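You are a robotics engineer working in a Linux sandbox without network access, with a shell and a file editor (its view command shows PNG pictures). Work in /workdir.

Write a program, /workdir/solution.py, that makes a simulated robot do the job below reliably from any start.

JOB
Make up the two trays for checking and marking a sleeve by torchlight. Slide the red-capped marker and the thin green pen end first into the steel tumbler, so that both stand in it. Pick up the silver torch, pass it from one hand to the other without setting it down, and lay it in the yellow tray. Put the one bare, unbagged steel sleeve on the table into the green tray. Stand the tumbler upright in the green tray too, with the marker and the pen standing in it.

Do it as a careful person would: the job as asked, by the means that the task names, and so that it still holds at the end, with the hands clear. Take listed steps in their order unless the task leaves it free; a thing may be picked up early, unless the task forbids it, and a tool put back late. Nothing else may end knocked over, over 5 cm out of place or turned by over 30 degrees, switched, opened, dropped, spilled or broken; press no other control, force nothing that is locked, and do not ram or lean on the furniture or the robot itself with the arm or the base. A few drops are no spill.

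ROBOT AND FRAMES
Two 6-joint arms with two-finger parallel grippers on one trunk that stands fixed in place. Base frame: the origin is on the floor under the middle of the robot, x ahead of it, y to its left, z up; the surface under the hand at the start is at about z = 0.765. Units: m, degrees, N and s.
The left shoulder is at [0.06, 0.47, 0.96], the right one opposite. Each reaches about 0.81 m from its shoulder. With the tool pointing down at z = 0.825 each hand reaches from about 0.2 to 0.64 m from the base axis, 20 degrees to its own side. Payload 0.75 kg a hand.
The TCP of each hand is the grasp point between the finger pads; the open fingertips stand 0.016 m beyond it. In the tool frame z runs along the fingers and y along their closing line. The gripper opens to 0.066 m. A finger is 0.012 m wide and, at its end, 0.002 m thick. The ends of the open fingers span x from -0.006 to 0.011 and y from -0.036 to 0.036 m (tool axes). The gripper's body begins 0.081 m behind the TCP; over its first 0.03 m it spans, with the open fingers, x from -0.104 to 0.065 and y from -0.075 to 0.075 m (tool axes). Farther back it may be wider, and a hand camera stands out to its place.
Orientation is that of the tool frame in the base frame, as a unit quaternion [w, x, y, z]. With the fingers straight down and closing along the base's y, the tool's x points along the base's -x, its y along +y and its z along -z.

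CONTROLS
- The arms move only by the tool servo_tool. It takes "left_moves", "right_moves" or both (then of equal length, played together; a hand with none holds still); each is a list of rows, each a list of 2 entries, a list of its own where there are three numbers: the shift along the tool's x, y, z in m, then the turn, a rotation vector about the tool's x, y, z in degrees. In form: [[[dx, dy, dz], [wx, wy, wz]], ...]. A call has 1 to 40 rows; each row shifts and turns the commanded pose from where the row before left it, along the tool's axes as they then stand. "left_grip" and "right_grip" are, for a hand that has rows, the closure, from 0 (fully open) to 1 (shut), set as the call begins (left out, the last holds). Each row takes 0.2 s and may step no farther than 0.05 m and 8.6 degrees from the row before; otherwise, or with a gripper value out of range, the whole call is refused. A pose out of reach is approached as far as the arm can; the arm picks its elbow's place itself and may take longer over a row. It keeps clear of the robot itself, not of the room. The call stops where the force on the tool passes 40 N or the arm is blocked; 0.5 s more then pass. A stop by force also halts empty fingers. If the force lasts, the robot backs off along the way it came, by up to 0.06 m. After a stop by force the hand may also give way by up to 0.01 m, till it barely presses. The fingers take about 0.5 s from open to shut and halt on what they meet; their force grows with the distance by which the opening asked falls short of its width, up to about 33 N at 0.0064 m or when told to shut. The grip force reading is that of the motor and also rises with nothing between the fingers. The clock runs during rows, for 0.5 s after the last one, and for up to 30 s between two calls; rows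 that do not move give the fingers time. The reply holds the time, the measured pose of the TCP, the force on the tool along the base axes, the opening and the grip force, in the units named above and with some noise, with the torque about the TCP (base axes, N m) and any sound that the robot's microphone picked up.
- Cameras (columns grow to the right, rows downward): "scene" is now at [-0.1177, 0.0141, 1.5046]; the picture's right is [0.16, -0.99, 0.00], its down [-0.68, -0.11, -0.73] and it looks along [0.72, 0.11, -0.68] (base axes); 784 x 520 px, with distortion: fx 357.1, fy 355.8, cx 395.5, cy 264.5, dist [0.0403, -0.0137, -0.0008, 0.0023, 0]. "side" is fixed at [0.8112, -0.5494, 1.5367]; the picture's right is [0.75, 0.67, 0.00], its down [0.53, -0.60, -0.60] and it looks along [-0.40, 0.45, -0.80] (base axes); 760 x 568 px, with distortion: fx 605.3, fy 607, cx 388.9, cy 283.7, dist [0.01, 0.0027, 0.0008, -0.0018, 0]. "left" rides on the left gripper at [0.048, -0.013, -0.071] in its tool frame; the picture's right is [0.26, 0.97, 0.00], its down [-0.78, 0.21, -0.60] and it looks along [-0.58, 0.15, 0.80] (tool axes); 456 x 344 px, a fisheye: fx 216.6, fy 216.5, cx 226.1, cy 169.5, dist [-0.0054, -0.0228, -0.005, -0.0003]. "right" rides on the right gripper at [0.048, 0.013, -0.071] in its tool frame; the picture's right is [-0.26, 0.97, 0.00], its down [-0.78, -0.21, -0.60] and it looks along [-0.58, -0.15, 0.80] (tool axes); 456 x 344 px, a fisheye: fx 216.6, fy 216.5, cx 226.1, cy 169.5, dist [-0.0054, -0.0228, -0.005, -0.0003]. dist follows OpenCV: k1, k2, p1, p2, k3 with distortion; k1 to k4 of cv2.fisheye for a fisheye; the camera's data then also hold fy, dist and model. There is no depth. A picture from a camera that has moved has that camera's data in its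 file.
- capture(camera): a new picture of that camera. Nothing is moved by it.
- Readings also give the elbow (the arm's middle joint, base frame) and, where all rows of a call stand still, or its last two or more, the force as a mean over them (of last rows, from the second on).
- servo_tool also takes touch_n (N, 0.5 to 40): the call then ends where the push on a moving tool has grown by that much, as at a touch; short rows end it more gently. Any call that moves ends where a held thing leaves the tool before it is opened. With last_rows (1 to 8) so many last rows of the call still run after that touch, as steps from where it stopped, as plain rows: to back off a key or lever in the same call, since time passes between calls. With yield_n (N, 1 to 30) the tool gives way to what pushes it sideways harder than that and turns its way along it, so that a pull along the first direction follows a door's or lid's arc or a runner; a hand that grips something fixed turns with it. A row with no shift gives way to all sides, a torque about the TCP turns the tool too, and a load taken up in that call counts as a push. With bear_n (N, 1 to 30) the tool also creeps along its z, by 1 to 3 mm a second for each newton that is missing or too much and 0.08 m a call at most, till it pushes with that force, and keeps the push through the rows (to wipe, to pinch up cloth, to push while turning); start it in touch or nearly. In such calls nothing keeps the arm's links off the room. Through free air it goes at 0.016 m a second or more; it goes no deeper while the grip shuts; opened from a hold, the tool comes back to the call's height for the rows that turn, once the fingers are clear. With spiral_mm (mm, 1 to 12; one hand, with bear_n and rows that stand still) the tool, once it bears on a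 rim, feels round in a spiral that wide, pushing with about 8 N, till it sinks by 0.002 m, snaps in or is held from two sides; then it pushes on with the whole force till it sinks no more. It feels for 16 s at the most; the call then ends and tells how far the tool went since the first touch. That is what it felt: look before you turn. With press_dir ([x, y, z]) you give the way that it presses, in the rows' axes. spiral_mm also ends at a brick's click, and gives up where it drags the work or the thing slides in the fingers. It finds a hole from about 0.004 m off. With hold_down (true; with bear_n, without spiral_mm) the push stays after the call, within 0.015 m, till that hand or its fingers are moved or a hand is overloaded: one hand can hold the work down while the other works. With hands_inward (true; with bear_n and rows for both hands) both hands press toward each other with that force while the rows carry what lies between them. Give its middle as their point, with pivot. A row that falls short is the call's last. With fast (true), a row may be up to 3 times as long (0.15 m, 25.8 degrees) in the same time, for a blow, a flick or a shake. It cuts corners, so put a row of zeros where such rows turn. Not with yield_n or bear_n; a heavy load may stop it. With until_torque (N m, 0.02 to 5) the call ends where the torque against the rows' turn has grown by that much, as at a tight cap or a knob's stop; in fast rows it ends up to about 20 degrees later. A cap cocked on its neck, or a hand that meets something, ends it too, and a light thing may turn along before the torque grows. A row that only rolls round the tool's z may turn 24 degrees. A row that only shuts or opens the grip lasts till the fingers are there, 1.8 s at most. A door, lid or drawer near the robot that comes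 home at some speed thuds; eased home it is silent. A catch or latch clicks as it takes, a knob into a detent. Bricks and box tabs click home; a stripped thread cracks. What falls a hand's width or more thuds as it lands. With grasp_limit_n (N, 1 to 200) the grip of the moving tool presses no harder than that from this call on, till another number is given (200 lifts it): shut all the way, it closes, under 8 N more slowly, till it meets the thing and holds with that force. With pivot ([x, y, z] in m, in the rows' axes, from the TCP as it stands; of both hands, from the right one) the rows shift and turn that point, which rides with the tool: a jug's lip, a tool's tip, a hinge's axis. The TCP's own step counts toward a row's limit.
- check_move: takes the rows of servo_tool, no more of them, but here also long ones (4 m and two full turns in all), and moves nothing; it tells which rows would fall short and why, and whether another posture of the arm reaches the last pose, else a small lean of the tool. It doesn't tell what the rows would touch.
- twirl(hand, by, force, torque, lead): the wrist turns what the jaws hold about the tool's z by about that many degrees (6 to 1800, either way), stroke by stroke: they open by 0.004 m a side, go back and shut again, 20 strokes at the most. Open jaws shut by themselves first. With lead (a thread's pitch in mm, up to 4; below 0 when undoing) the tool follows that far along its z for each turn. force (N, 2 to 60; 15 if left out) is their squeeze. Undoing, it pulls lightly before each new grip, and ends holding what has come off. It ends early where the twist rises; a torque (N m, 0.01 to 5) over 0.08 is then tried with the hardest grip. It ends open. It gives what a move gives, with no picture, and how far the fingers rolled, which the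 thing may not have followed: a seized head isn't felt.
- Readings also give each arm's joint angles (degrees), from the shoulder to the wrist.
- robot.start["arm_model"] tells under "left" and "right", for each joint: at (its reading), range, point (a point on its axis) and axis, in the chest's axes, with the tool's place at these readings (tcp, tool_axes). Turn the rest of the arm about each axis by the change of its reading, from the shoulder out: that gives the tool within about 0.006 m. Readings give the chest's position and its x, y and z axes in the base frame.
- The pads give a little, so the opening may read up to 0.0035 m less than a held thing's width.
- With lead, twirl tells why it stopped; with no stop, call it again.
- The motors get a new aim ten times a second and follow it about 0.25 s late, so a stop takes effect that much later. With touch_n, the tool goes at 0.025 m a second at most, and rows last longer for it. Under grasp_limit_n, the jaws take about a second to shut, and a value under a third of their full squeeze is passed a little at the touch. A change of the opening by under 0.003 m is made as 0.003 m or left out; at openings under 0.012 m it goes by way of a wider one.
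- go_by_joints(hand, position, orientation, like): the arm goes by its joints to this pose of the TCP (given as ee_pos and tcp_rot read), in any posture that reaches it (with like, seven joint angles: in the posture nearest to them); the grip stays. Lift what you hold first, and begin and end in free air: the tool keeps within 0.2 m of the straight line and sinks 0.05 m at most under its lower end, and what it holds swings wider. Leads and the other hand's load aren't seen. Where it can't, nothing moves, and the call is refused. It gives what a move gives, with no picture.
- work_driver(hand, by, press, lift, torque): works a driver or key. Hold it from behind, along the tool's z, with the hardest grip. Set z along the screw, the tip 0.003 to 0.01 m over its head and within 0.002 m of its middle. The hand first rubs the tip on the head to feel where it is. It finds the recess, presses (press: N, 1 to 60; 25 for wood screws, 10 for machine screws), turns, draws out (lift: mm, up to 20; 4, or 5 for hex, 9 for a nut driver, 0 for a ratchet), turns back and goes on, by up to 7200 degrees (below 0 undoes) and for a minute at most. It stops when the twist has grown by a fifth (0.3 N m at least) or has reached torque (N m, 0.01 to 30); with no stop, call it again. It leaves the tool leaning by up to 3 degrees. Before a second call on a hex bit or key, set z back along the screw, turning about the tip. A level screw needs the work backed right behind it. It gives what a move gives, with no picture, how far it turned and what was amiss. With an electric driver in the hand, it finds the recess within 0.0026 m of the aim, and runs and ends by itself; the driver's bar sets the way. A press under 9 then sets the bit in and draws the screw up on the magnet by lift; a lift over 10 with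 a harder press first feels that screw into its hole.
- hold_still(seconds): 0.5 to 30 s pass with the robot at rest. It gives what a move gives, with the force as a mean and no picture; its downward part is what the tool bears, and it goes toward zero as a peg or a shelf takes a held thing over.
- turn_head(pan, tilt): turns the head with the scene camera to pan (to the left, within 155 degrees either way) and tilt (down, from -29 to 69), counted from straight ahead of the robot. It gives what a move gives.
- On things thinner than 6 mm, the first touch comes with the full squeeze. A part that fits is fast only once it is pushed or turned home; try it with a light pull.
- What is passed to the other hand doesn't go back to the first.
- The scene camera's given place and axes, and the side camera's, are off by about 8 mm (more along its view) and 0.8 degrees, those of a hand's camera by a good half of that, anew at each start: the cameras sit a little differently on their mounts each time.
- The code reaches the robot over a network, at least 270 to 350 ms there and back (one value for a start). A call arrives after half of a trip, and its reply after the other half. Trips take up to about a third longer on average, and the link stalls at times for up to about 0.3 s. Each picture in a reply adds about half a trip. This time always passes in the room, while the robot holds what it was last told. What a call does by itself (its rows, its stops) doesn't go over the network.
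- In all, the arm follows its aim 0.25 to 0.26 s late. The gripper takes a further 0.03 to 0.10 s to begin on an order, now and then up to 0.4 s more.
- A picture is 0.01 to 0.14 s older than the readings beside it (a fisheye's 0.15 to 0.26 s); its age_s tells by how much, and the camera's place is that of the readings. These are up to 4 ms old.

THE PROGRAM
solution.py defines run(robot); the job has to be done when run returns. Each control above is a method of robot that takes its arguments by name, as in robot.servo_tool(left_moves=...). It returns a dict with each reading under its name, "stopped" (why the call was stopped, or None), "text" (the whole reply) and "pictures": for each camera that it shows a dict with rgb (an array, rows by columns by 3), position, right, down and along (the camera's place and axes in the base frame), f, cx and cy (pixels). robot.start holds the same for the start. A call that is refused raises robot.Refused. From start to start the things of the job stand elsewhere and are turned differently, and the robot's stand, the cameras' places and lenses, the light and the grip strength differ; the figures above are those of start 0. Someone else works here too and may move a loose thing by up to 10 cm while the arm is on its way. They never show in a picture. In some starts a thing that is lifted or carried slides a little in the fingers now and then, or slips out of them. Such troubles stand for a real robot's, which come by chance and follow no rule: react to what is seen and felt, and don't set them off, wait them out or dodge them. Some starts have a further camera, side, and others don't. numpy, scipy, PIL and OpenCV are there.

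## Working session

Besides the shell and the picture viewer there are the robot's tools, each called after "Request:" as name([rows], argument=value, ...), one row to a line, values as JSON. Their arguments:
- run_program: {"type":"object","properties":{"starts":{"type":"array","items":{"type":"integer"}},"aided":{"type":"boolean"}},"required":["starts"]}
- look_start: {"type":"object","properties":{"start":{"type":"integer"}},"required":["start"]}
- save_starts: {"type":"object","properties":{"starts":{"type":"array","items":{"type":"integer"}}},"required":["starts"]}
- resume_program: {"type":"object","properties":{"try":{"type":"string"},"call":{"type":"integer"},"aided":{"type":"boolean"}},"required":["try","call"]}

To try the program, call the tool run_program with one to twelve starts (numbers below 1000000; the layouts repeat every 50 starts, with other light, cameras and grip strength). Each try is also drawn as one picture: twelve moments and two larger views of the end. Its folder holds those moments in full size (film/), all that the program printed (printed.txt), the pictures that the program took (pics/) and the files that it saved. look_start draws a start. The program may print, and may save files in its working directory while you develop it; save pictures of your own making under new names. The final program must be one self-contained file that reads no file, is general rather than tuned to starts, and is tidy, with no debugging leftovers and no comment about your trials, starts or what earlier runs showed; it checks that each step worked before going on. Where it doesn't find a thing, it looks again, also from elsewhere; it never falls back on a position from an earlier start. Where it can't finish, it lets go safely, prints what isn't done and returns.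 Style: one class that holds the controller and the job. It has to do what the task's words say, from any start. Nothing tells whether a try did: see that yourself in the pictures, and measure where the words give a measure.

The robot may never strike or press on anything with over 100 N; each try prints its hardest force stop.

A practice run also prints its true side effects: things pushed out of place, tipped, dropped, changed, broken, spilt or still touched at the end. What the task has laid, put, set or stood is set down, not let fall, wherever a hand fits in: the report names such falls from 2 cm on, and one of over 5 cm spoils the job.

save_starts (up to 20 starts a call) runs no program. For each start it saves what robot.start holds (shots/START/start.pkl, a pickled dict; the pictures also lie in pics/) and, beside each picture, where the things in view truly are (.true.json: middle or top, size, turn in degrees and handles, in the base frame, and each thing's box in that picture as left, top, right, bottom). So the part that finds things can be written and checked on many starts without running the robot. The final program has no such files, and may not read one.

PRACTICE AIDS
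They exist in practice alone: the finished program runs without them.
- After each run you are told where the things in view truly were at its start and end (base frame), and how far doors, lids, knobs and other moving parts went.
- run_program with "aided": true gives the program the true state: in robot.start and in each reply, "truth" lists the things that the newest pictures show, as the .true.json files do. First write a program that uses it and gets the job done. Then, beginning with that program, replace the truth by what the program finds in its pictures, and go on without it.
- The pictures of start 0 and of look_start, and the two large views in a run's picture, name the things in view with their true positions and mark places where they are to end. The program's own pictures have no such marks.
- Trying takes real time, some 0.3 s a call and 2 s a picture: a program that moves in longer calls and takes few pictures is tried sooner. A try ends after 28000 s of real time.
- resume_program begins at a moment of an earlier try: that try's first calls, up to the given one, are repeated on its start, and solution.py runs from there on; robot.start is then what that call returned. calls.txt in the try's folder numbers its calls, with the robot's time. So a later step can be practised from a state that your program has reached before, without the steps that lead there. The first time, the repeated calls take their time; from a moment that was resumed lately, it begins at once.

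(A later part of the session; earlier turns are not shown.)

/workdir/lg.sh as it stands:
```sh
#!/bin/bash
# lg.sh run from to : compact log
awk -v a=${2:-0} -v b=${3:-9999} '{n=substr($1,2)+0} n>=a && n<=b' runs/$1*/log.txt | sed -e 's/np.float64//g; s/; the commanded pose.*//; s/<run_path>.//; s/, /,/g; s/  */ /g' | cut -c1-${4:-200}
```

```bash
cd /workdir && ./lg.sh 026_start121 141 212 170 | grep -v "green tray \(ok\|MISS\)\|yellow tray \|sleeve \|torch \|travel.*1.06\|grip.*0.066 ->"
```

```text
[141] LOOK scene ('sleeve','green tray') d [-14.6,1.5,4.7] e [-0.2,-0.6,0.2]
[141] marker ok [] 6.38 est-true [4.8,-1.6,-3.4] tilt 99
[141] tumbler ok [(0.57,1.0,0.5)] est-true [3.1,-1.5,-0.5] tilt 0
[141] pen MISS [] 0.4 est-true [-5.5,-3.4,3.7] tilt 119
[141] ===== tumbler 635 60 349.4
[142] LOOK scene ('tumbler','green tray') d [-14.5,1.8,4.2] e [-0.2,-0.6,0.2]
[142] marker ok [] 6.41 est-true [4.7,-1.1,-3.4] tilt 99
[142] tumbler ok [(0.58,1.0,0.4)] est-true [3.0,-1.0,-0.5] tilt 0
[142] pen MISS [] 0.43 est-true [-5.7,-2.9,3.7] tilt 119
[142] plan_pick left tumbler green tray None
[142] plan_pick right tumbler green tray None
[142] plan_pick left tumbler middle of the table None
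[142] plan_pick right tumbler middle of the table (10.71,'gap',0.026,'z',[0.4,0.54,-0.74],'x',[0.31,0.68,0.67])
[142] plan_pick right tumbler middle of the table (10.71,'gap',0.026,'z',[0.4,0.54,-0.74],'x',[0.31,0.68,0.67])
[143] travel right [0.553,-0.128,0.961] err [-0.1,0.4,-7.5] [0.3,1.3,-0.1] q [29.0,28.0,80.0,30.0,38.0,129.0] F [-13.9,-9.0,0.6] w 0.0656 0.1
[144] LOOK right ('tumbler',) d [3.8,-0.1,0.8] e [-0.2,-1.8,0.0]
[144] marker ok [] 6.86 est-true [4.6,8.9,-3.7] tilt 99
[144] tumbler ok [(0.67,1.0,1.0)] est-true [3.8,-1.4,-0.5] tilt 0
[144] pen MISS [] 1.68 est-true [-6.8,-9.4,5.9] tilt 119
[144] plan_pick right tumbler middle of the table (9.2,'gap',0.026,'z',[0.4,0.54,-0.74],'x',[0.3,0.68,0.67])
[145] travel right [0.588,-0.122,0.938] err [-1.1,0.5,-2.7] [-0.3,-0.1,0.3] q [28.0,35.0,72.0,29.0,39.0,128.0] F [-17.3,-8.5,-1.8] w 0.0656 0.1
[146] LOOK right ('tumbler',) d [4.4,0.5,1.3] e [-0.2,-1.8,0.0]
[146] marker ok [] 6.34 est-true [5.0,8.8,-3.7] tilt 99
[146] tumbler ok [(0.72,1.0,0.9)] est-true [4.2,-1.5,-0.5] tilt 0
[146] pen ok [] 3.32 est-true [-1.9,2.4,1.5] tilt 119
[146] plan_pick right tumbler middle of the table (9.2,'gap',0.026,'z',[0.4,0.54,-0.74],'x',[0.31,0.68,0.67])
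[147] grip right 0.026 -> 0.0256 0.1 F [-7.4,-2.7,2.1]
[148] travel right [0.586,-0.085,0.901] err [0.8,0.6,1.2] [-0.0,0.2,-0.1] q [32.0,41.0,68.0,27.0,36.0,133.0] F [-17.0,-10.4,2.9] w 0.0256 0.1
[149] slide right [0.6,-0.066,0.876] err [0.1,-1.1,0.9] [0.2,-0.0,-0.0] q [32.0,47.0,61.0,27.0,35.0,134.0] F [-17.5,-11.8,3.8] w 0.0256 0.1
[150] slide right [0.614,-0.047,0.85] err [2.2,-1.6,3.5] [0.4,-0.7,-0.2] q [33.0,54.0,52.0,25.0,36.0,136.0] F [-19.9,-14.1,3.8] w 0.0258 0.5
[151] pressed right [0.614,-0.047,0.85] err [2.5,-1.2,3.2] [0.3,-0.6,-0.2] q [33.0,55.0,52.0,24.0,36.0,136.0] F [-7.2,-5.7,4.5] w 0.0258 0.3
[152] grip right 0 -> 0.0178 33.1 F [4.4,2.2,4.5]
[152] RECOVER the right hand closed to 0.018 m on the tumbler
[153] grip right 0.038 -> 0.0376 0.0 F [-14.4,-8.6,-0.5]
[154] slide right [0.598,-0.075,0.892] err [-3.6,-0.1,-10.7] [-0.1,1.6,-0.5] q [32.0,45.0,65.0,27.0,34.0,132.0] F [21.7,14.0,-5.4] w 0.0376 0.0
[157] LOOK scene ('tumbler','green tray') d [-14.5,2.0,4.0] e [-0.2,-0.6,0.1]
[157] marker ok [] 8.95 est-true [5.5,4.4,-5.2] tilt 96
[157] tumbler ok [(0.56,1.0,2.4)] est-true [4.8,-3.1,-0.5] tilt 0
[157] pen MISS [] 1.18 est-true [0.7,-5.2,0.5] tilt 107
[157] plan_pick left tumbler green tray None
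[157] plan_pick right tumbler green tray None
[157] plan_pick left tumbler middle of the table None
[157] plan_pick right tumbler middle of the table (13.79,'gap',0.026,'z',[0.4,0.54,-0.74],'x',[0.31,0.68,0.67])
[157] plan_pick right tumbler middle of the table (13.79,'gap',0.026,'z',[0.4,0.54,-0.74],'x',[0.31,0.68,0.67])
[158] travel right [0.551,-0.122,0.961] err [-0.8,-1.5,-8.9] [-0.1,0.9,0.1] q [30.0,28.0,81.0,29.0,37.0,130.0] F [-10.9,-7.8,1.8] w 0.0656 0.2
[159] LOOK right ('tumbler',) d [3.5,-0.1,0.7] e [-0.1,-1.8,0.1]
[159] marker ok [] 8.66 est-true [-4.3,4.3,-2.6] tilt 96
[159] tumbler ok [(0.62,1.0,1.2)] est-true [3.0,-2.1,-0.5] tilt 0
[159] pen ok [] 2.36 est-true [-1.4,0.3,1.1] tilt 107
[159] plan_pick right tumbler middle of the table (12.8,'gap',0.026,'z',[0.4,0.54,-0.74],'x',[-0.31,-0.68,-0.67])
[160] travel right [0.545,-0.071,0.942] err [0.1,1.1,-1.3] [-0.1,0.2,-0.1] q [36.0,33.0,74.0,22.0,35.0,-39.0] F [-11.8,-8.9,1.0] w 0.0656 0.0
[161] LOOK right ('tumbler',) d [2.6,-0.1,1.7] e [0.1,-1.7,0.4]
[161] marker ok [] 9.17 est-true [-5.1,4.9,-2.6] tilt 96
[161] tumbler ok [(0.58,1.0,0.7)] est-true [2.1,-1.5,-0.5] tilt 0
[161] pen ok [] 2.78 est-true [-7.5,-7.9,4.6] tilt 107
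[161] plan_pick right tumbler middle of the table (12.13,'gap',0.026,'z',[0.4,0.54,-0.74],'x',[-0.31,-0.68,-0.67])
[162] grip right 0.026 -> 0.0256 0.0 F [-11.9,-8.3,-0.1]
[163] travel right [0.582,-0.073,0.905] err [-0.8,0.6,-2.3] [0.0,0.4,-0.2] q [33.0,42.0,66.0,25.0,35.0,-43.0] F [-16.5,-9.8,1.5] w 0.0256 0.1
[164] slide right [0.596,-0.054,0.88] err [1.2,-2.0,1.0] [0.1,0.1,-0.2] q [34.0,48.0,59.0,23.0,36.0,-42.0] F [-19.7,-12.9,1.2] w 0.0256 0.1
[165] slide right [0.61,-0.035,0.854] err [-0.1,-0.9,2.1] [0.2,-0.0,-0.5] q [35.0,56.0,49.0,21.0,37.0,-39.0] F [-21.6,-15.8,2.6] w 0.0258 0.9
[166] pressed right [0.61,-0.035,0.854] err [-0.3,0.0,2.0] [0.0,0.1,-0.2] q [35.0,56.0,49.0,21.0,38.0,-39.0] F [-22.3,-15.5,2.8] w 0.0258 0.0
[167] grip right 0 -> 0.0155 33.0 F [-1.0,0.0,5.2]
[167] RECOVER the right hand closed to 0.015 m on the tumbler
[168] grip right 0.036 -> 0.0354 0.1 F [-0.5,-0.8,-0.8]
[169] slide right [0.59,-0.061,0.894] err [-3.9,-0.8,-9.9] [-0.4,1.1,-0.6] q [34.0,45.0,63.0,23.0,35.0,-42.0] F [22.5,14.5,-4.3] w 0.0354 0.1
[172] LOOK scene ('tumbler','green tray') d [-14.4,2.2,3.7] e [-0.2,-0.6,0.1]
[172] marker ok [] 9.17 est-true [3.2,2.1,-2.1] tilt 65
[172] tumbler ok [(0.55,1.0,3.0)] est-true [4.4,-2.8,-0.5] tilt 0
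[172] pen MISS [] 1.18 est-true [-0.2,-9.9,1.5] tilt 92
[172] plan_pick left tumbler green tray None
[172] plan_pick right tumbler green tray None
[172] plan_pick left tumbler middle of the table None
[172] plan_pick right tumbler middle of the table (8.89,'gap',0.026,'z',[0.63,0.25,-0.74],'x',[0.74,0.13,0.67])
[172] plan_pick right tumbler middle of the table (8.89,'gap',0.026,'z',[0.63,0.25,-0.74],'x',[0.74,0.13,0.67])
[174] travel right [0.548,-0.117,0.961] err [3.4,-0.5,-10.1] [-0.1,1.4,-0.4] q [39.0,28.0,80.0,-21.0,35.0,-139.0] F [-12.4,-10.7,1.1] w 0.0659 0.1
[175] LOOK right ('tumbler',) d [1.3,1.8,2.9] e [0.1,-1.5,1.2]
[175] marker ok [] 9.95 est-true [2.6,2.3,-2.1] tilt 65
[175] tumbler ok [(0.61,1.0,1.3)] est-true [3.7,-2.5,-0.5] tilt 0
[175] pen MISS [] 1.64 est-true [-4.0,-10.6,3.6] tilt 92
[175] plan_pick right tumbler middle of the table (7.36,'gap',0.026,'z',[0.63,0.24,-0.74],'x',[0.74,0.11,0.67])
[176] travel right [0.6,-0.095,0.938] err [-1.3,0.1,0.0] [-0.1,0.0,0.4] q [38.0,39.0,64.0,-19.0,39.0,-142.0] F [-18.0,-13.2,-1.0] w 0.0659 0.0
[177] LOOK right ('tumbler',) d [2.0,1.8,2.7] e [0.1,-1.5,1.1]
[177] marker ok [] 9.63 est-true [3.2,2.2,-2.1] tilt 65
[177] tumbler ok [(0.59,0.94,1.4)] est-true [4.3,-2.5,-0.5] tilt 0
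[177] pen ok [] 2.9 est-true [2.2,-6.3,-0.5] tilt 92
[177] plan_pick right tumbler middle of the table (7.27,'gap',0.026,'z',[0.63,0.24,-0.74],'x',[0.74,0.11,0.67])
[178] grip right 0.026 -> 0.0259 0.1 F [-12.6,-9.4,1.2]
[179] travel right [0.597,-0.096,0.901] err [-0.8,-0.8,0.3] [0.2,0.3,-0.2] q [38.0,41.0,68.0,-22.0,34.0,-138.0] F [3.0,1.0,5.3] w 0.0259 0.1
[180] slide right [0.619,-0.088,0.876] err [-2.4,0.8,-1.4] [-0.1,-0.0,0.0] q [38.0,48.0,61.0,-21.0,34.0,-139.0] F [-18.3,-14.1,1.9] w 0.0259 0.1
[181] slide right [0.641,-0.079,0.85] err [0.4,1.4,2.5] [0.1,-0.3,0.0] q [37.0,56.0,50.0,-19.0,36.0,-142.0] F [-20.9,-15.9,2.0] w 0.0261 0.1
[182] pressed right [0.641,-0.079,0.85] err [2.4,0.9,2.0] [0.1,-0.2,-0.1] q [37.0,56.0,49.0,-19.0,36.0,-142.0] F [-7.2,-5.5,3.1] w 0.0259 0.1
[183] grip right 0 -> 0.008 33.1 F [-19.0,-15.0,3.5]
[184] LOOK right () d [2.3,2.7,2.7] e [-0.1,-1.6,1.1]
[184] marker ok [] 8.84 est-true [7.7,10.4,-4.2] tilt 69
[184] tumbler ok [(0.46,0.57,2.4),(0.47,0.53,1.6)] est-true [3.9,3.4,-3.3] tilt 3 held [-62.2,-22.9,70.8] axis [0.67,-0.101,-0.735]
[184] pen MISS [] 0.48 est-true [3.8,-1.3,-3.3] tilt 95
[185] slide right [0.645,-0.077,0.904] err [-0.9,-1.9,-16.9] [-1.2,0.9,0.1] q [37.0,54.0,45.0,-16.0,43.0,-145.0] F [0.3,0.8,-10.0] w 0.0046 32.4
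[186] slide right [0.645,-0.077,0.904] err [-0.6,1.0,-0.5] [-0.0,0.4,0.3] q [37.0,53.0,44.0,-15.0,43.0,-146.0] F [10.0,8.5,-6.7] w 0.0046 33.1
[187] LOOK right () d [2.5,2.3,2.8] e [-0.1,-1.6,0.9]
[187] marker ok [] 9.25 est-true [5.3,-2.8,-1.0] tilt 82
[187] tumbler ok [(0.46,0.37,1.7),(0.52,0.39,1.8)] est-true [-3.1,-0.7,-0.1] tilt 13 held [-54.9,-22.3,72.3] axis [0.635,-0.12,-0.763]
[187] pen MISS [] 0.63 est-true [-2.0,-3.3,1.2] tilt 83
[188] travel right [0.368,-0.031,0.907] err [-1.1,3.2,10.5] [1.1,-1.2,-0.1] q [69.0,32.0,80.0,-45.0,64.0,-73.0] F [-3.8,-8.2,2.2] w 0.0045 32.9
[189] slide right [0.368,-0.031,0.895] err [-0.5,-1.8,-1.6] [0.1,0.1,0.1] q [68.0,34.0,82.0,-44.0,62.0,-73.0] F [-0.9,2.6,4.4] w 0.0045 33.1
[190] slide right [0.368,-0.031,0.849] err [2.3,0.8,7.3] [-0.1,-0.8,-0.2] q [68.0,38.0,82.0,-48.0,59.0,-68.0] F [-4.5,-9.5,10.7] w 0.0045 32.4
[191] pressed right [0.368,-0.031,0.852] err [2.3,0.4,4.5] [-0.1,-0.8,-0.3] q [68.0,38.0,82.0,-48.0,59.0,-68.0] F [-4.4,-13.1,3.0] w 0.0045 33.6
[192] grip right 0.026 -> 0.0254 0.3 F [1.4,5.3,0.8]
[193] slide right [0.325,-0.025,0.91] err [1.4,0.6,-3.3] [-0.5,0.1,0.1] q [74.0,32.0,82.0,-45.0,67.0,-69.0] F [0.5,0.4,-8.8] w 0.0254 0.0
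[196] LOOK scene ('tumbler','green tray') d [-14.6,2.8,2.7] e [-0.3,-0.7,0.1]
[196] marker ok [] 9.14 est-true [1.2,4.6,-1.7] tilt 70
[196] tumbler ok [(0.67,1.0,1.5)] est-true [-5.5,1.2,-0.5] tilt 0
[196] pen ok [] 2.86 est-true [-10.4,1.1,0.1] tilt 82
[196] plan_pick left tumbler green tray (4.88,'gap',0.026,'z',[0.43,-0.31,-0.85],'x',[-0.56,0.64,-0.52])
[196] plan_pick right tumbler green tray None
[196] plan_pick left tumbler green tray (4.88,'gap',0.026,'z',[0.43,-0.31,-0.85],'x',[-0.56,0.64,-0.52])
[197] travel left [0.301,0.012,0.979] err [1.8,0.0,-6.7] [0.2,1.6,0.2] q [-67.0,16.0,91.0,17.0,49.0,-33.0] F [-6.8,16.7,-1.9] w 0.0659 0.0
[198] LOOK left ('tumbler',) d [-2.9,-5.7,2.8] e [0.9,-3.9,-3.8]
[198] marker ok [] 9.8 est-true [0.7,-0.1,-0.5] tilt 70
[198] tumbler ok [(0.63,1.0,1.8)] est-true [-3.7,2.3,-0.5] tilt 0
[198] pen ok [] 3.42 est-true [-17.9,1.6,4.9] tilt 82
[198] plan_pick left tumbler green tray (4.23,'gap',0.026,'z',[0.18,-0.5,-0.85],'x',[-0.47,0.71,-0.52])
[199] travel left [0.367,0.039,0.947] err [1.6,0.7,0.5] [0.5,0.0,-0.3] q [-49.0,18.0,93.0,-19.0,41.0,16.0] F [-3.3,2.3,4.0] w 0.0659 0.1
[200] LOOK left ('tumbler',) d [-4.5,-2.4,-1.9] e [1.4,-4.2,-3.1]
[200] marker ok [] 10.46 est-true [2.5,1.5,-0.5] tilt 70
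[200] tumbler ok [(0.52,1.0,1.0)] est-true [-1.8,3.9,-0.5] tilt 0
[200] pen ok [] 2.97 est-true [-13.3,2.9,3.6] tilt 82
[200] plan_pick left tumbler green tray (5.22,'gap',0.026,'z',[0.18,-0.5,-0.85],'x',[-0.47,0.71,-0.52])
[201] grip left 0.026 -> 0.0259 0.0 F [3.8,-4.6,5.1]
[202] travel left [0.408,0.043,0.911] err [-4.7,2.4,-2.4] [0.5,0.4,-0.4] q [-45.0,25.0,90.0,-24.0,40.0,24.0] F [-9.9,10.0,1.7] w 0.0259 0.0
[203] slide left [0.414,0.025,0.881] err [3.2,-1.6,3.9] [-0.5,-0.2,0.4] q [-46.0,31.0,85.0,-24.0,37.0,24.0] F [-13.2,13.5,1.5] w 0.0259 0.1
[204] slide left [0.421,0.008,0.852] err [0.3,0.1,-1.0] [0.1,-0.2,-0.2] q [-47.0,37.0,82.0,-25.0,35.0,24.0] F [-12.3,14.5,3.0] w 0.0259 0.0
[205] pressed left [0.421,0.008,0.852] err [0.5,-1.1,-0.4] [-0.0,-0.5,-0.3] q [-47.0,37.0,82.0,-25.0,34.0,25.0] F [-6.6,7.6,3.3] w 0.0259 0.3
[206] grip left 0 -> 0.005 33.0 F [-7.2,8.1,3.3]
[207] LOOK left () d [-6.5,-3.9,-1.4] e [1.6,-4.0,-3.5]
[207] marker ok [] 2.35 est-true [4.3,-1.1,1.8] tilt 70
[207] tumbler ok [(0.46,0.49,2.1),(0.5,0.49,1.0)] est-true [-2.1,3.8,0.2] tilt 1 held [50.0,-23.0,74.1] axis [-0.517,-0.094,-0.851]
[207] pen ok [] 8.01 est-true [-5.7,4.1,0.6] tilt 88
[208] slide left [0.42,0.006,0.902] err [-0.5,1.8,-11.2] [1.1,0.3,0.4] q [-47.0,33.0,79.0,-21.0,41.0,20.0] F [-0.8,0.4,-11.3] w 0.004 33.4
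[209] LOOK left () d [-5.8,-3.6,-1.3] e [1.7,-4.1,-3.3]
[209] marker ok [] 2.35 est-true [-6.1,9.9,2.3] tilt 72
[209] tumbler ok [(0.55,0.54,2.4),(0.43,0.65,3.6)] est-true [-2.5,3.2,0.1] tilt 4 held [43.5,-23.9,77.8] axis [-0.456,-0.088,-0.885]
[209] pen ok [] 9.37 est-true [-9.3,0.9,1.1] tilt 90
[210] travel left [0.528,0.083,0.911] err [-34.9,-10.9,1.3] [6.4,11.1,-15.9] q [-48.0,33.0,77.0,27.0,46.0,-56.0] F [-1.2,1.3,-0.6] w 0.0 25.8
[210] RECOVER the left hand was stopped in row 13 (left hand): the held thing left the tool
[211] grip left 0.02 -> 0.02 0.2 F [-1.9,2.1,-0.1]
[212] slide left [0.464,0.078,0.953] err [-0.4,1.0,-5.1] [0.5,0.3,0.1] q [-50.0,26.0,81.0,27.0,50.0,-56.0] F [12.9,-14.4,-3.5] w 0.02 0.2
```

```bash
cd /workdir && cat src/a_base.py && sed -n 1,104p src/b_shapes.py && sed -n 158,204p src/b_shapes.py; cat build.sh
```

```text
"""Make up the two trays: pens into the tumbler, torch into the yellow tray,
sleeve and tumbler into the green tray.

The head camera finds the things, the hand cameras measure them from close by,
and one Kalman filter keeps their places together with the errors of the head
and of both hands. Every grasp is chosen from many by reach and clearance.
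"""
import contextlib
import itertools
from types import SimpleNamespace as Record

import cv2
import numpy as np
from scipy.linalg import block_diag
from scipy.spatial import cKDTree
from scipy.spatial.transform import Rotation

TABLE = 0.765
UP = np.array([0.0, 0.0, 1.0])
DEG = np.pi / 180
HANDS = ("left", "right")


# ---------------------------------------------------------------- geometry

def unit(v):
    return v / (np.linalg.norm(v, axis=-1, keepdims=True) + 1e-12)


def vec(x, y, z):
    """Vectors from three parts that are broadcast against each other."""
    return np.stack(np.broadcast_arrays(x, y, z), -1).astype(float)


def turn(rotvec):
    """Rotation matrices of rotation vectors."""
    rotvec = np.asarray(rotvec, float)
    return Rotation.from_rotvec(rotvec.reshape(-1, 3)).as_matrix().reshape(rotvec.shape + (3,))


def turn_of(axes):
    """Rotation vectors of rotation matrices."""
    return Rotation.from_matrix(axes).as_rotvec()


def about_x(angle):
    return turn(vec(angle, 0, 0))


def about_y(angle):
    return turn(vec(0, angle, 0))


def about_z(angle):
    return turn(vec(0, 0, angle))


def pose(point, axes):
    """Homogeneous 4 x 4 poses."""
    point, axes = np.asarray(point, float), np.asarray(axes, float)
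    out = np.zeros(np.broadcast_shapes(point.shape[:-1], axes.shape[:-2]) + (4, 4))
    out[..., :3, :3], out[..., :3, 3], out[..., 3, 3] = axes, point, 1
    return out


def inverse(poses):
    back = np.swapaxes(poses[..., :3, :3], -1, -2)
    return pose(-(back @ poses[..., :3, 3:])[..., 0], back)


def carry(poses, points):
    """Points (n, 3), given in the frame of each pose, in the outer frame."""
    return points @ np.swapaxes(poses[..., :3, :3], -1, -2) + poses[..., None, :3, 3]


def shifted(poses, by):
    return pose(poses[..., :3, 3] + by, poses[..., :3, :3])


def twisted(at, twists):
    """Poses after twists: each a shift and a turn about the pose's origin, in the base axes."""
    return pose(at[..., :3, 3] + twists[..., :3], turn(twists[..., 3:]) @ at[..., :3, :3])


def alike(a, b, apart, angle):
    """Whether two poses differ by less than that distance and that angle."""
    return np.linalg.norm((a - b)[:3, 3]) < apart and np.linalg.norm(turn_of(a[:3, :3].T @ b[:3, :3])) < angle


def grid(*ranges):
    """All combinations of the values, one array for each range."""
    return [part.ravel() for part in np.meshgrid(*ranges, indexing="ij")]


# ------------------------------------------------------------------ shapes
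# Round things have their axis along their own z. Lying ones have their origin
# in the middle, standing ones under their foot. Tints name colour channels.

STEEL, GREEN, YELLOW, RED, DARK, BRIGHT, BUSY = range(7)
TRAYS, PENS, RODS = ("green tray", "yellow tray"), ("marker", "pen"), ("marker", "pen", "torch")
TRAY_RIM, TRAY_FOOT, TRAY_HEIGHT, TRAY_FLOOR = (0.095, 0.060), (0.091, 0.056), 0.035, 0.004
TUMBLER_HEIGHT, TUMBLER_FLOOR = 0.097, 0.004
TUMBLER_WALLS = [(0, 0.025, 0.027), (0.080, 0.0315, 0.033), (TUMBLER_HEIGHT, 0.034, 0.037)]
SOLID = -1.0


def edges(points, along, face_a, face_b, outward, crease, tint):
    """Edge marks between two faces. A crease shows when either face does, any
    other edge only where it is the outline. The tint lies on the inner side."""
    parts = np.broadcast_arrays(points, along, face_a, face_b, outward)
    return np.hstack([*parts, np.tile([crease, tint], (len(points), 1))])


def circle(count):
    angle = (np.arange(count) + 0.5) * 2 * np.pi / count
    return vec(np.cos(angle), np.sin(angle), 0)


def ring(z, radius, count, kind, facing=1, tint=STEEL, slope=0.0):
    """A circle: an 'end' or 'rim' of the body, a 'band' on it, or a 'bore' in it."""
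    radial = circle(count)
    points, along, wall, face = radius * radial + z * UP, np.cross(UP, radial), radial - slope * UP, facing * UP
    if kind == "band":
        return edges(points, along, wall, wall, face, 1, tint)
    if kind == "bore":
        return edges(points, along, -wall, -wall, radial, 1, tint)
    return edges(points, along, wall, face, radial + face, kind == "rim", tint)


def line(start, end, count, face, outward, tint):
    points = np.linspace(start, end, count + 2)[1:-1]
    return edges(points, unit(np.subtract(end, start)), face, face, outward, 1, tint)


def flank(start, end, count, tint=STEEL):
    """Outline marks on both sides of a round body, between two (z, radius)."""
    slope = (end[1] - start[1]) / (end[0] - start[0])
    return [(z, radius, slope, side, tint)
            for z, radius in np.linspace(start, end, count + 2)[1:-1] for side in (-1, 1)]


def spots(points, tint, weight):
    """Points that show a tint (weight above zero) or do not (below), sharing the weight."""
    return [(*point, tint, weight / len(points)) for point in points]


def axial(start, end, count, x=0.0, ys=(0.0,)):
    """Points in rows along a thing's axis."""
    return vec(*grid([x], ys, np.linspace(start, end, count)))


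def shape(fixed, flanks=(), tinted=(), telling=(), walls=((0, 0, 0), (0, 0, 0)), lie=None, period=360,
          cue=None, sure=(0.6, 0.6)):
    """telling: spots that only serve to tell the thing from others. walls: rows of z, inner and outer
    radius. lie: height of the origin and pitch of the axis, for a thing that lies. period: the turn
    after which it looks the same. cue: a tint that shows within so far of its origin.
    sure: the agreements from which on it counts as seen, at its known place and in a search."""
    walls = np.array(walls, float)
    heights = np.linspace(walls[0, 0], walls[-1, 0], 2 + int(np.ptp(walls[:, 0]) / 0.012))
    around = circle(8 if walls[0, 1] == SOLID else 16)
    skin = np.vstack([np.interp(z, walls[:, 0], walls[:, 2]) * around + z * UP for z in heights])
    rest = np.eye(4) if lie is None else pose(lie[0] * UP, about_y(np.pi / 2 - lie[1]))
    marked = dict(fixed=np.vstack(fixed), flanks=np.reshape(flanks, (-1, 5)), rest=rest, period=period, cue=cue)
    sought = Record(**marked, spots=np.reshape([*tinted, *telling], (-1, 5)), sure=sure[1])
    return Record(**marked, spots=np.reshape(tinted, (-1, 5)), sure=sure[0], sought=sought, walls=walls, skin=skin)


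def tray_shape(tint):
    fixed, tinted = [], []
    for axis, sign in itertools.product((0, 1), (-1, 1)):
        out, run = sign * np.eye(3)[axis], np.eye(3)[1 - axis]
        wall = out - UP * (TRAY_RIM[axis] - TRAY_FOOT[axis]) / TRAY_HEIGHT
        for half, z, face in ((TRAY_RIM, TRAY_HEIGHT, UP), (TRAY_FOOT, 0.0, -UP)):
            steps = np.linspace(-1, 1, (12, 20)[axis])[:, None] * (half[1 - axis] - 0.014)
            fixed.append(edges(half[axis] * out + steps * run + z * UP, run, wall, face, out + face, 0, tint))
        for gap, weight in ((-0.012, 0.08), (0.012, -0.08)):
            middle, reach = (TRAY_RIM[axis] + gap) * out + TRAY_HEIGHT * UP, (TRAY_RIM[1 - axis] - 0.015) * run
            tinted += spots(np.linspace(middle - reach, middle + reach, 5 + 2 * axis), tint, weight)
    walls = [(z, half[1] - 0.003, half[1]) for z, half in ((0, TRAY_FOOT), (TRAY_HEIGHT, TRAY_RIM))]
    form = shape(fixed, tinted=tinted, walls=walls, period=180, cue=(tint, 0.03), sure=(0.45, 0.5))
    form.skin = form.fixed[:, :3]
    return form


def switch_edges():
    corners = vec(-0.0162, [-0.005, 0.005, 0.005, -0.005], [-0.003, -0.003, 0.014, 0.014])
    return [line(a, b, 3, (-1, 0, 0), (a + b) / 2 - corners.mean(0), DARK)
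            for a, b in zip(corners, np.roll(corners, 1, 0))]


def finger_edges(side):
    """The outline of an open finger as its hand's camera sees it, in the tool's frame."""
    corners = np.array([(-0.0208, 0.0383, -0.040), (-0.0013, 0.033, 0.0145), (0.0081, 0.033, 0.0145),
                        (0.0081, 0.0356, 0.0145), (0.0141, 0.047, -0.014)]) * (1, side, 1)
    return [line(corners[0], corners[1], 18, (1, -side, 0), (0, -side, 0), DARK),
            line(corners[1], corners[2], 4, (1, -side, -1), UP, DARK),
            line(corners[3], corners[4], 10, (1, 0, 0), (1, 0, 1), DARK)]

STRIPES = {
    "marker": np.vstack([vec(np.linspace(0.024, 0.065, 8), RED, 1), vec((-0.065, -0.061), RED, 1.5),
                         vec(np.linspace(-0.055, 0.016, 12), BRIGHT, 0.6),
                         vec((-0.08, -0.05, -0.04, 0.0, 0.01, 0.08, 0.09), RED, -0.7)]),
    "pen": np.vstack([vec(np.linspace(-0.058, 0.017, 14), GREEN, 1), vec(np.linspace(0.023, 0.050, 6), DARK, 0.8),
                      vec((-0.084, -0.076, -0.069, 0.03, 0.038, 0.076), GREEN, -0.7), vec((0.076, 0.084), DARK, -0.4)]),
}
# The votes from which on a pen counts as seen in the tumbler.
STANDS = {"marker": 1.6, "pen": 3.3}


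def outline(form, eye):
    """A shape's edge marks as seen from eye (m, 3), all in the shape's frame:
    points, unit steps outward across the edge, visibility and tints."""
    fixed, eye = form.fixed, eye[:, None]
    points = np.broadcast_to(fixed[:, :3], (len(eye), len(fixed), 3))
    rays = unit(points - eye)
    face_a, face_b = ((rays * fixed[:, k:k + 3]).sum(-1) < 0 for k in (6, 9))
    shown = np.where(fixed[:, 15] > 0, face_a | face_b, face_a ^ face_b)
    across = np.cross(rays, fixed[:, 3:6])
    shown &= (across ** 2).sum(-1) > 0.1
    across *= np.sign((across * fixed[:, 12:15]).sum(-1, keepdims=True))

    z, radius, slope, side, tint = form.flanks.T
    cosine = (radius + slope * (eye[..., 2] - z)) / (np.hypot(eye[..., 0], eye[..., 1]) + 1e-9)
    angle = np.arctan2(eye[..., 1], eye[..., 0]) + side * np.arccos(np.clip(cosine, -1, 1))
    cos, sin = np.cos(angle), np.sin(angle)
    return (np.concatenate([points, vec(radius * cos, radius * sin, z)], 1),
            unit(np.concatenate([across, vec(cos, sin, -slope)], 1)),
            np.concatenate([shown, abs(cosine) < 0.8], 1), np.r_[fixed[:, 16], tint].astype(int))


def resting(form, x, y, yaw, level=TABLE):
    """Poses of a shape that rests on a surface at that level."""
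    return pose(vec(x, y, level), about_z(yaw)) @ form.rest


def distance(name, at, points):
    """How far the points are from the walls of a thing at that pose; below zero inside them."""
    x, y, z = np.moveaxis((points - at[:3, 3]) @ at[:3, :3], -1, 0)
    radial = np.maximum(abs(x) - TRAY_RIM[0] + TRAY_RIM[1], abs(y)) if name in TRAYS else np.hypot(x, y)
    heights, inner, outer = SHAPES[name].walls.T
    aside = np.maximum(radial - np.interp(z, heights, outer), np.interp(z, heights, inner) - radial)
    beyond = np.maximum(heights[0] - z, z - heights[-1])
    return np.hypot(np.maximum(aside, 0), np.maximum(beyond, 0)) + np.minimum(np.maximum(aside, beyond), 0)


#!/bin/bash
# build.sh [dev]
cd /workdir; cat src/a_base.py src/b_shapes.py src/c_vision.py src/d_arms.py src/e_job.py > sol.py
if [ "$1" = dev ]; then cat sol.py src/z_dev.py > solution.py; elif [ "$1" = final ]; then cp sol.py solution.py; fi
```

```bash
cd /workdir && ./build.sh dev && python -c "import ast;ast.parse(open('solution.py').read())" && python -m pyflakes sol.py 2>/dev/null | head; df -h /workdir | tail -1
```

```text
/dev/vda        252G  5.7G   76G   7% /
```

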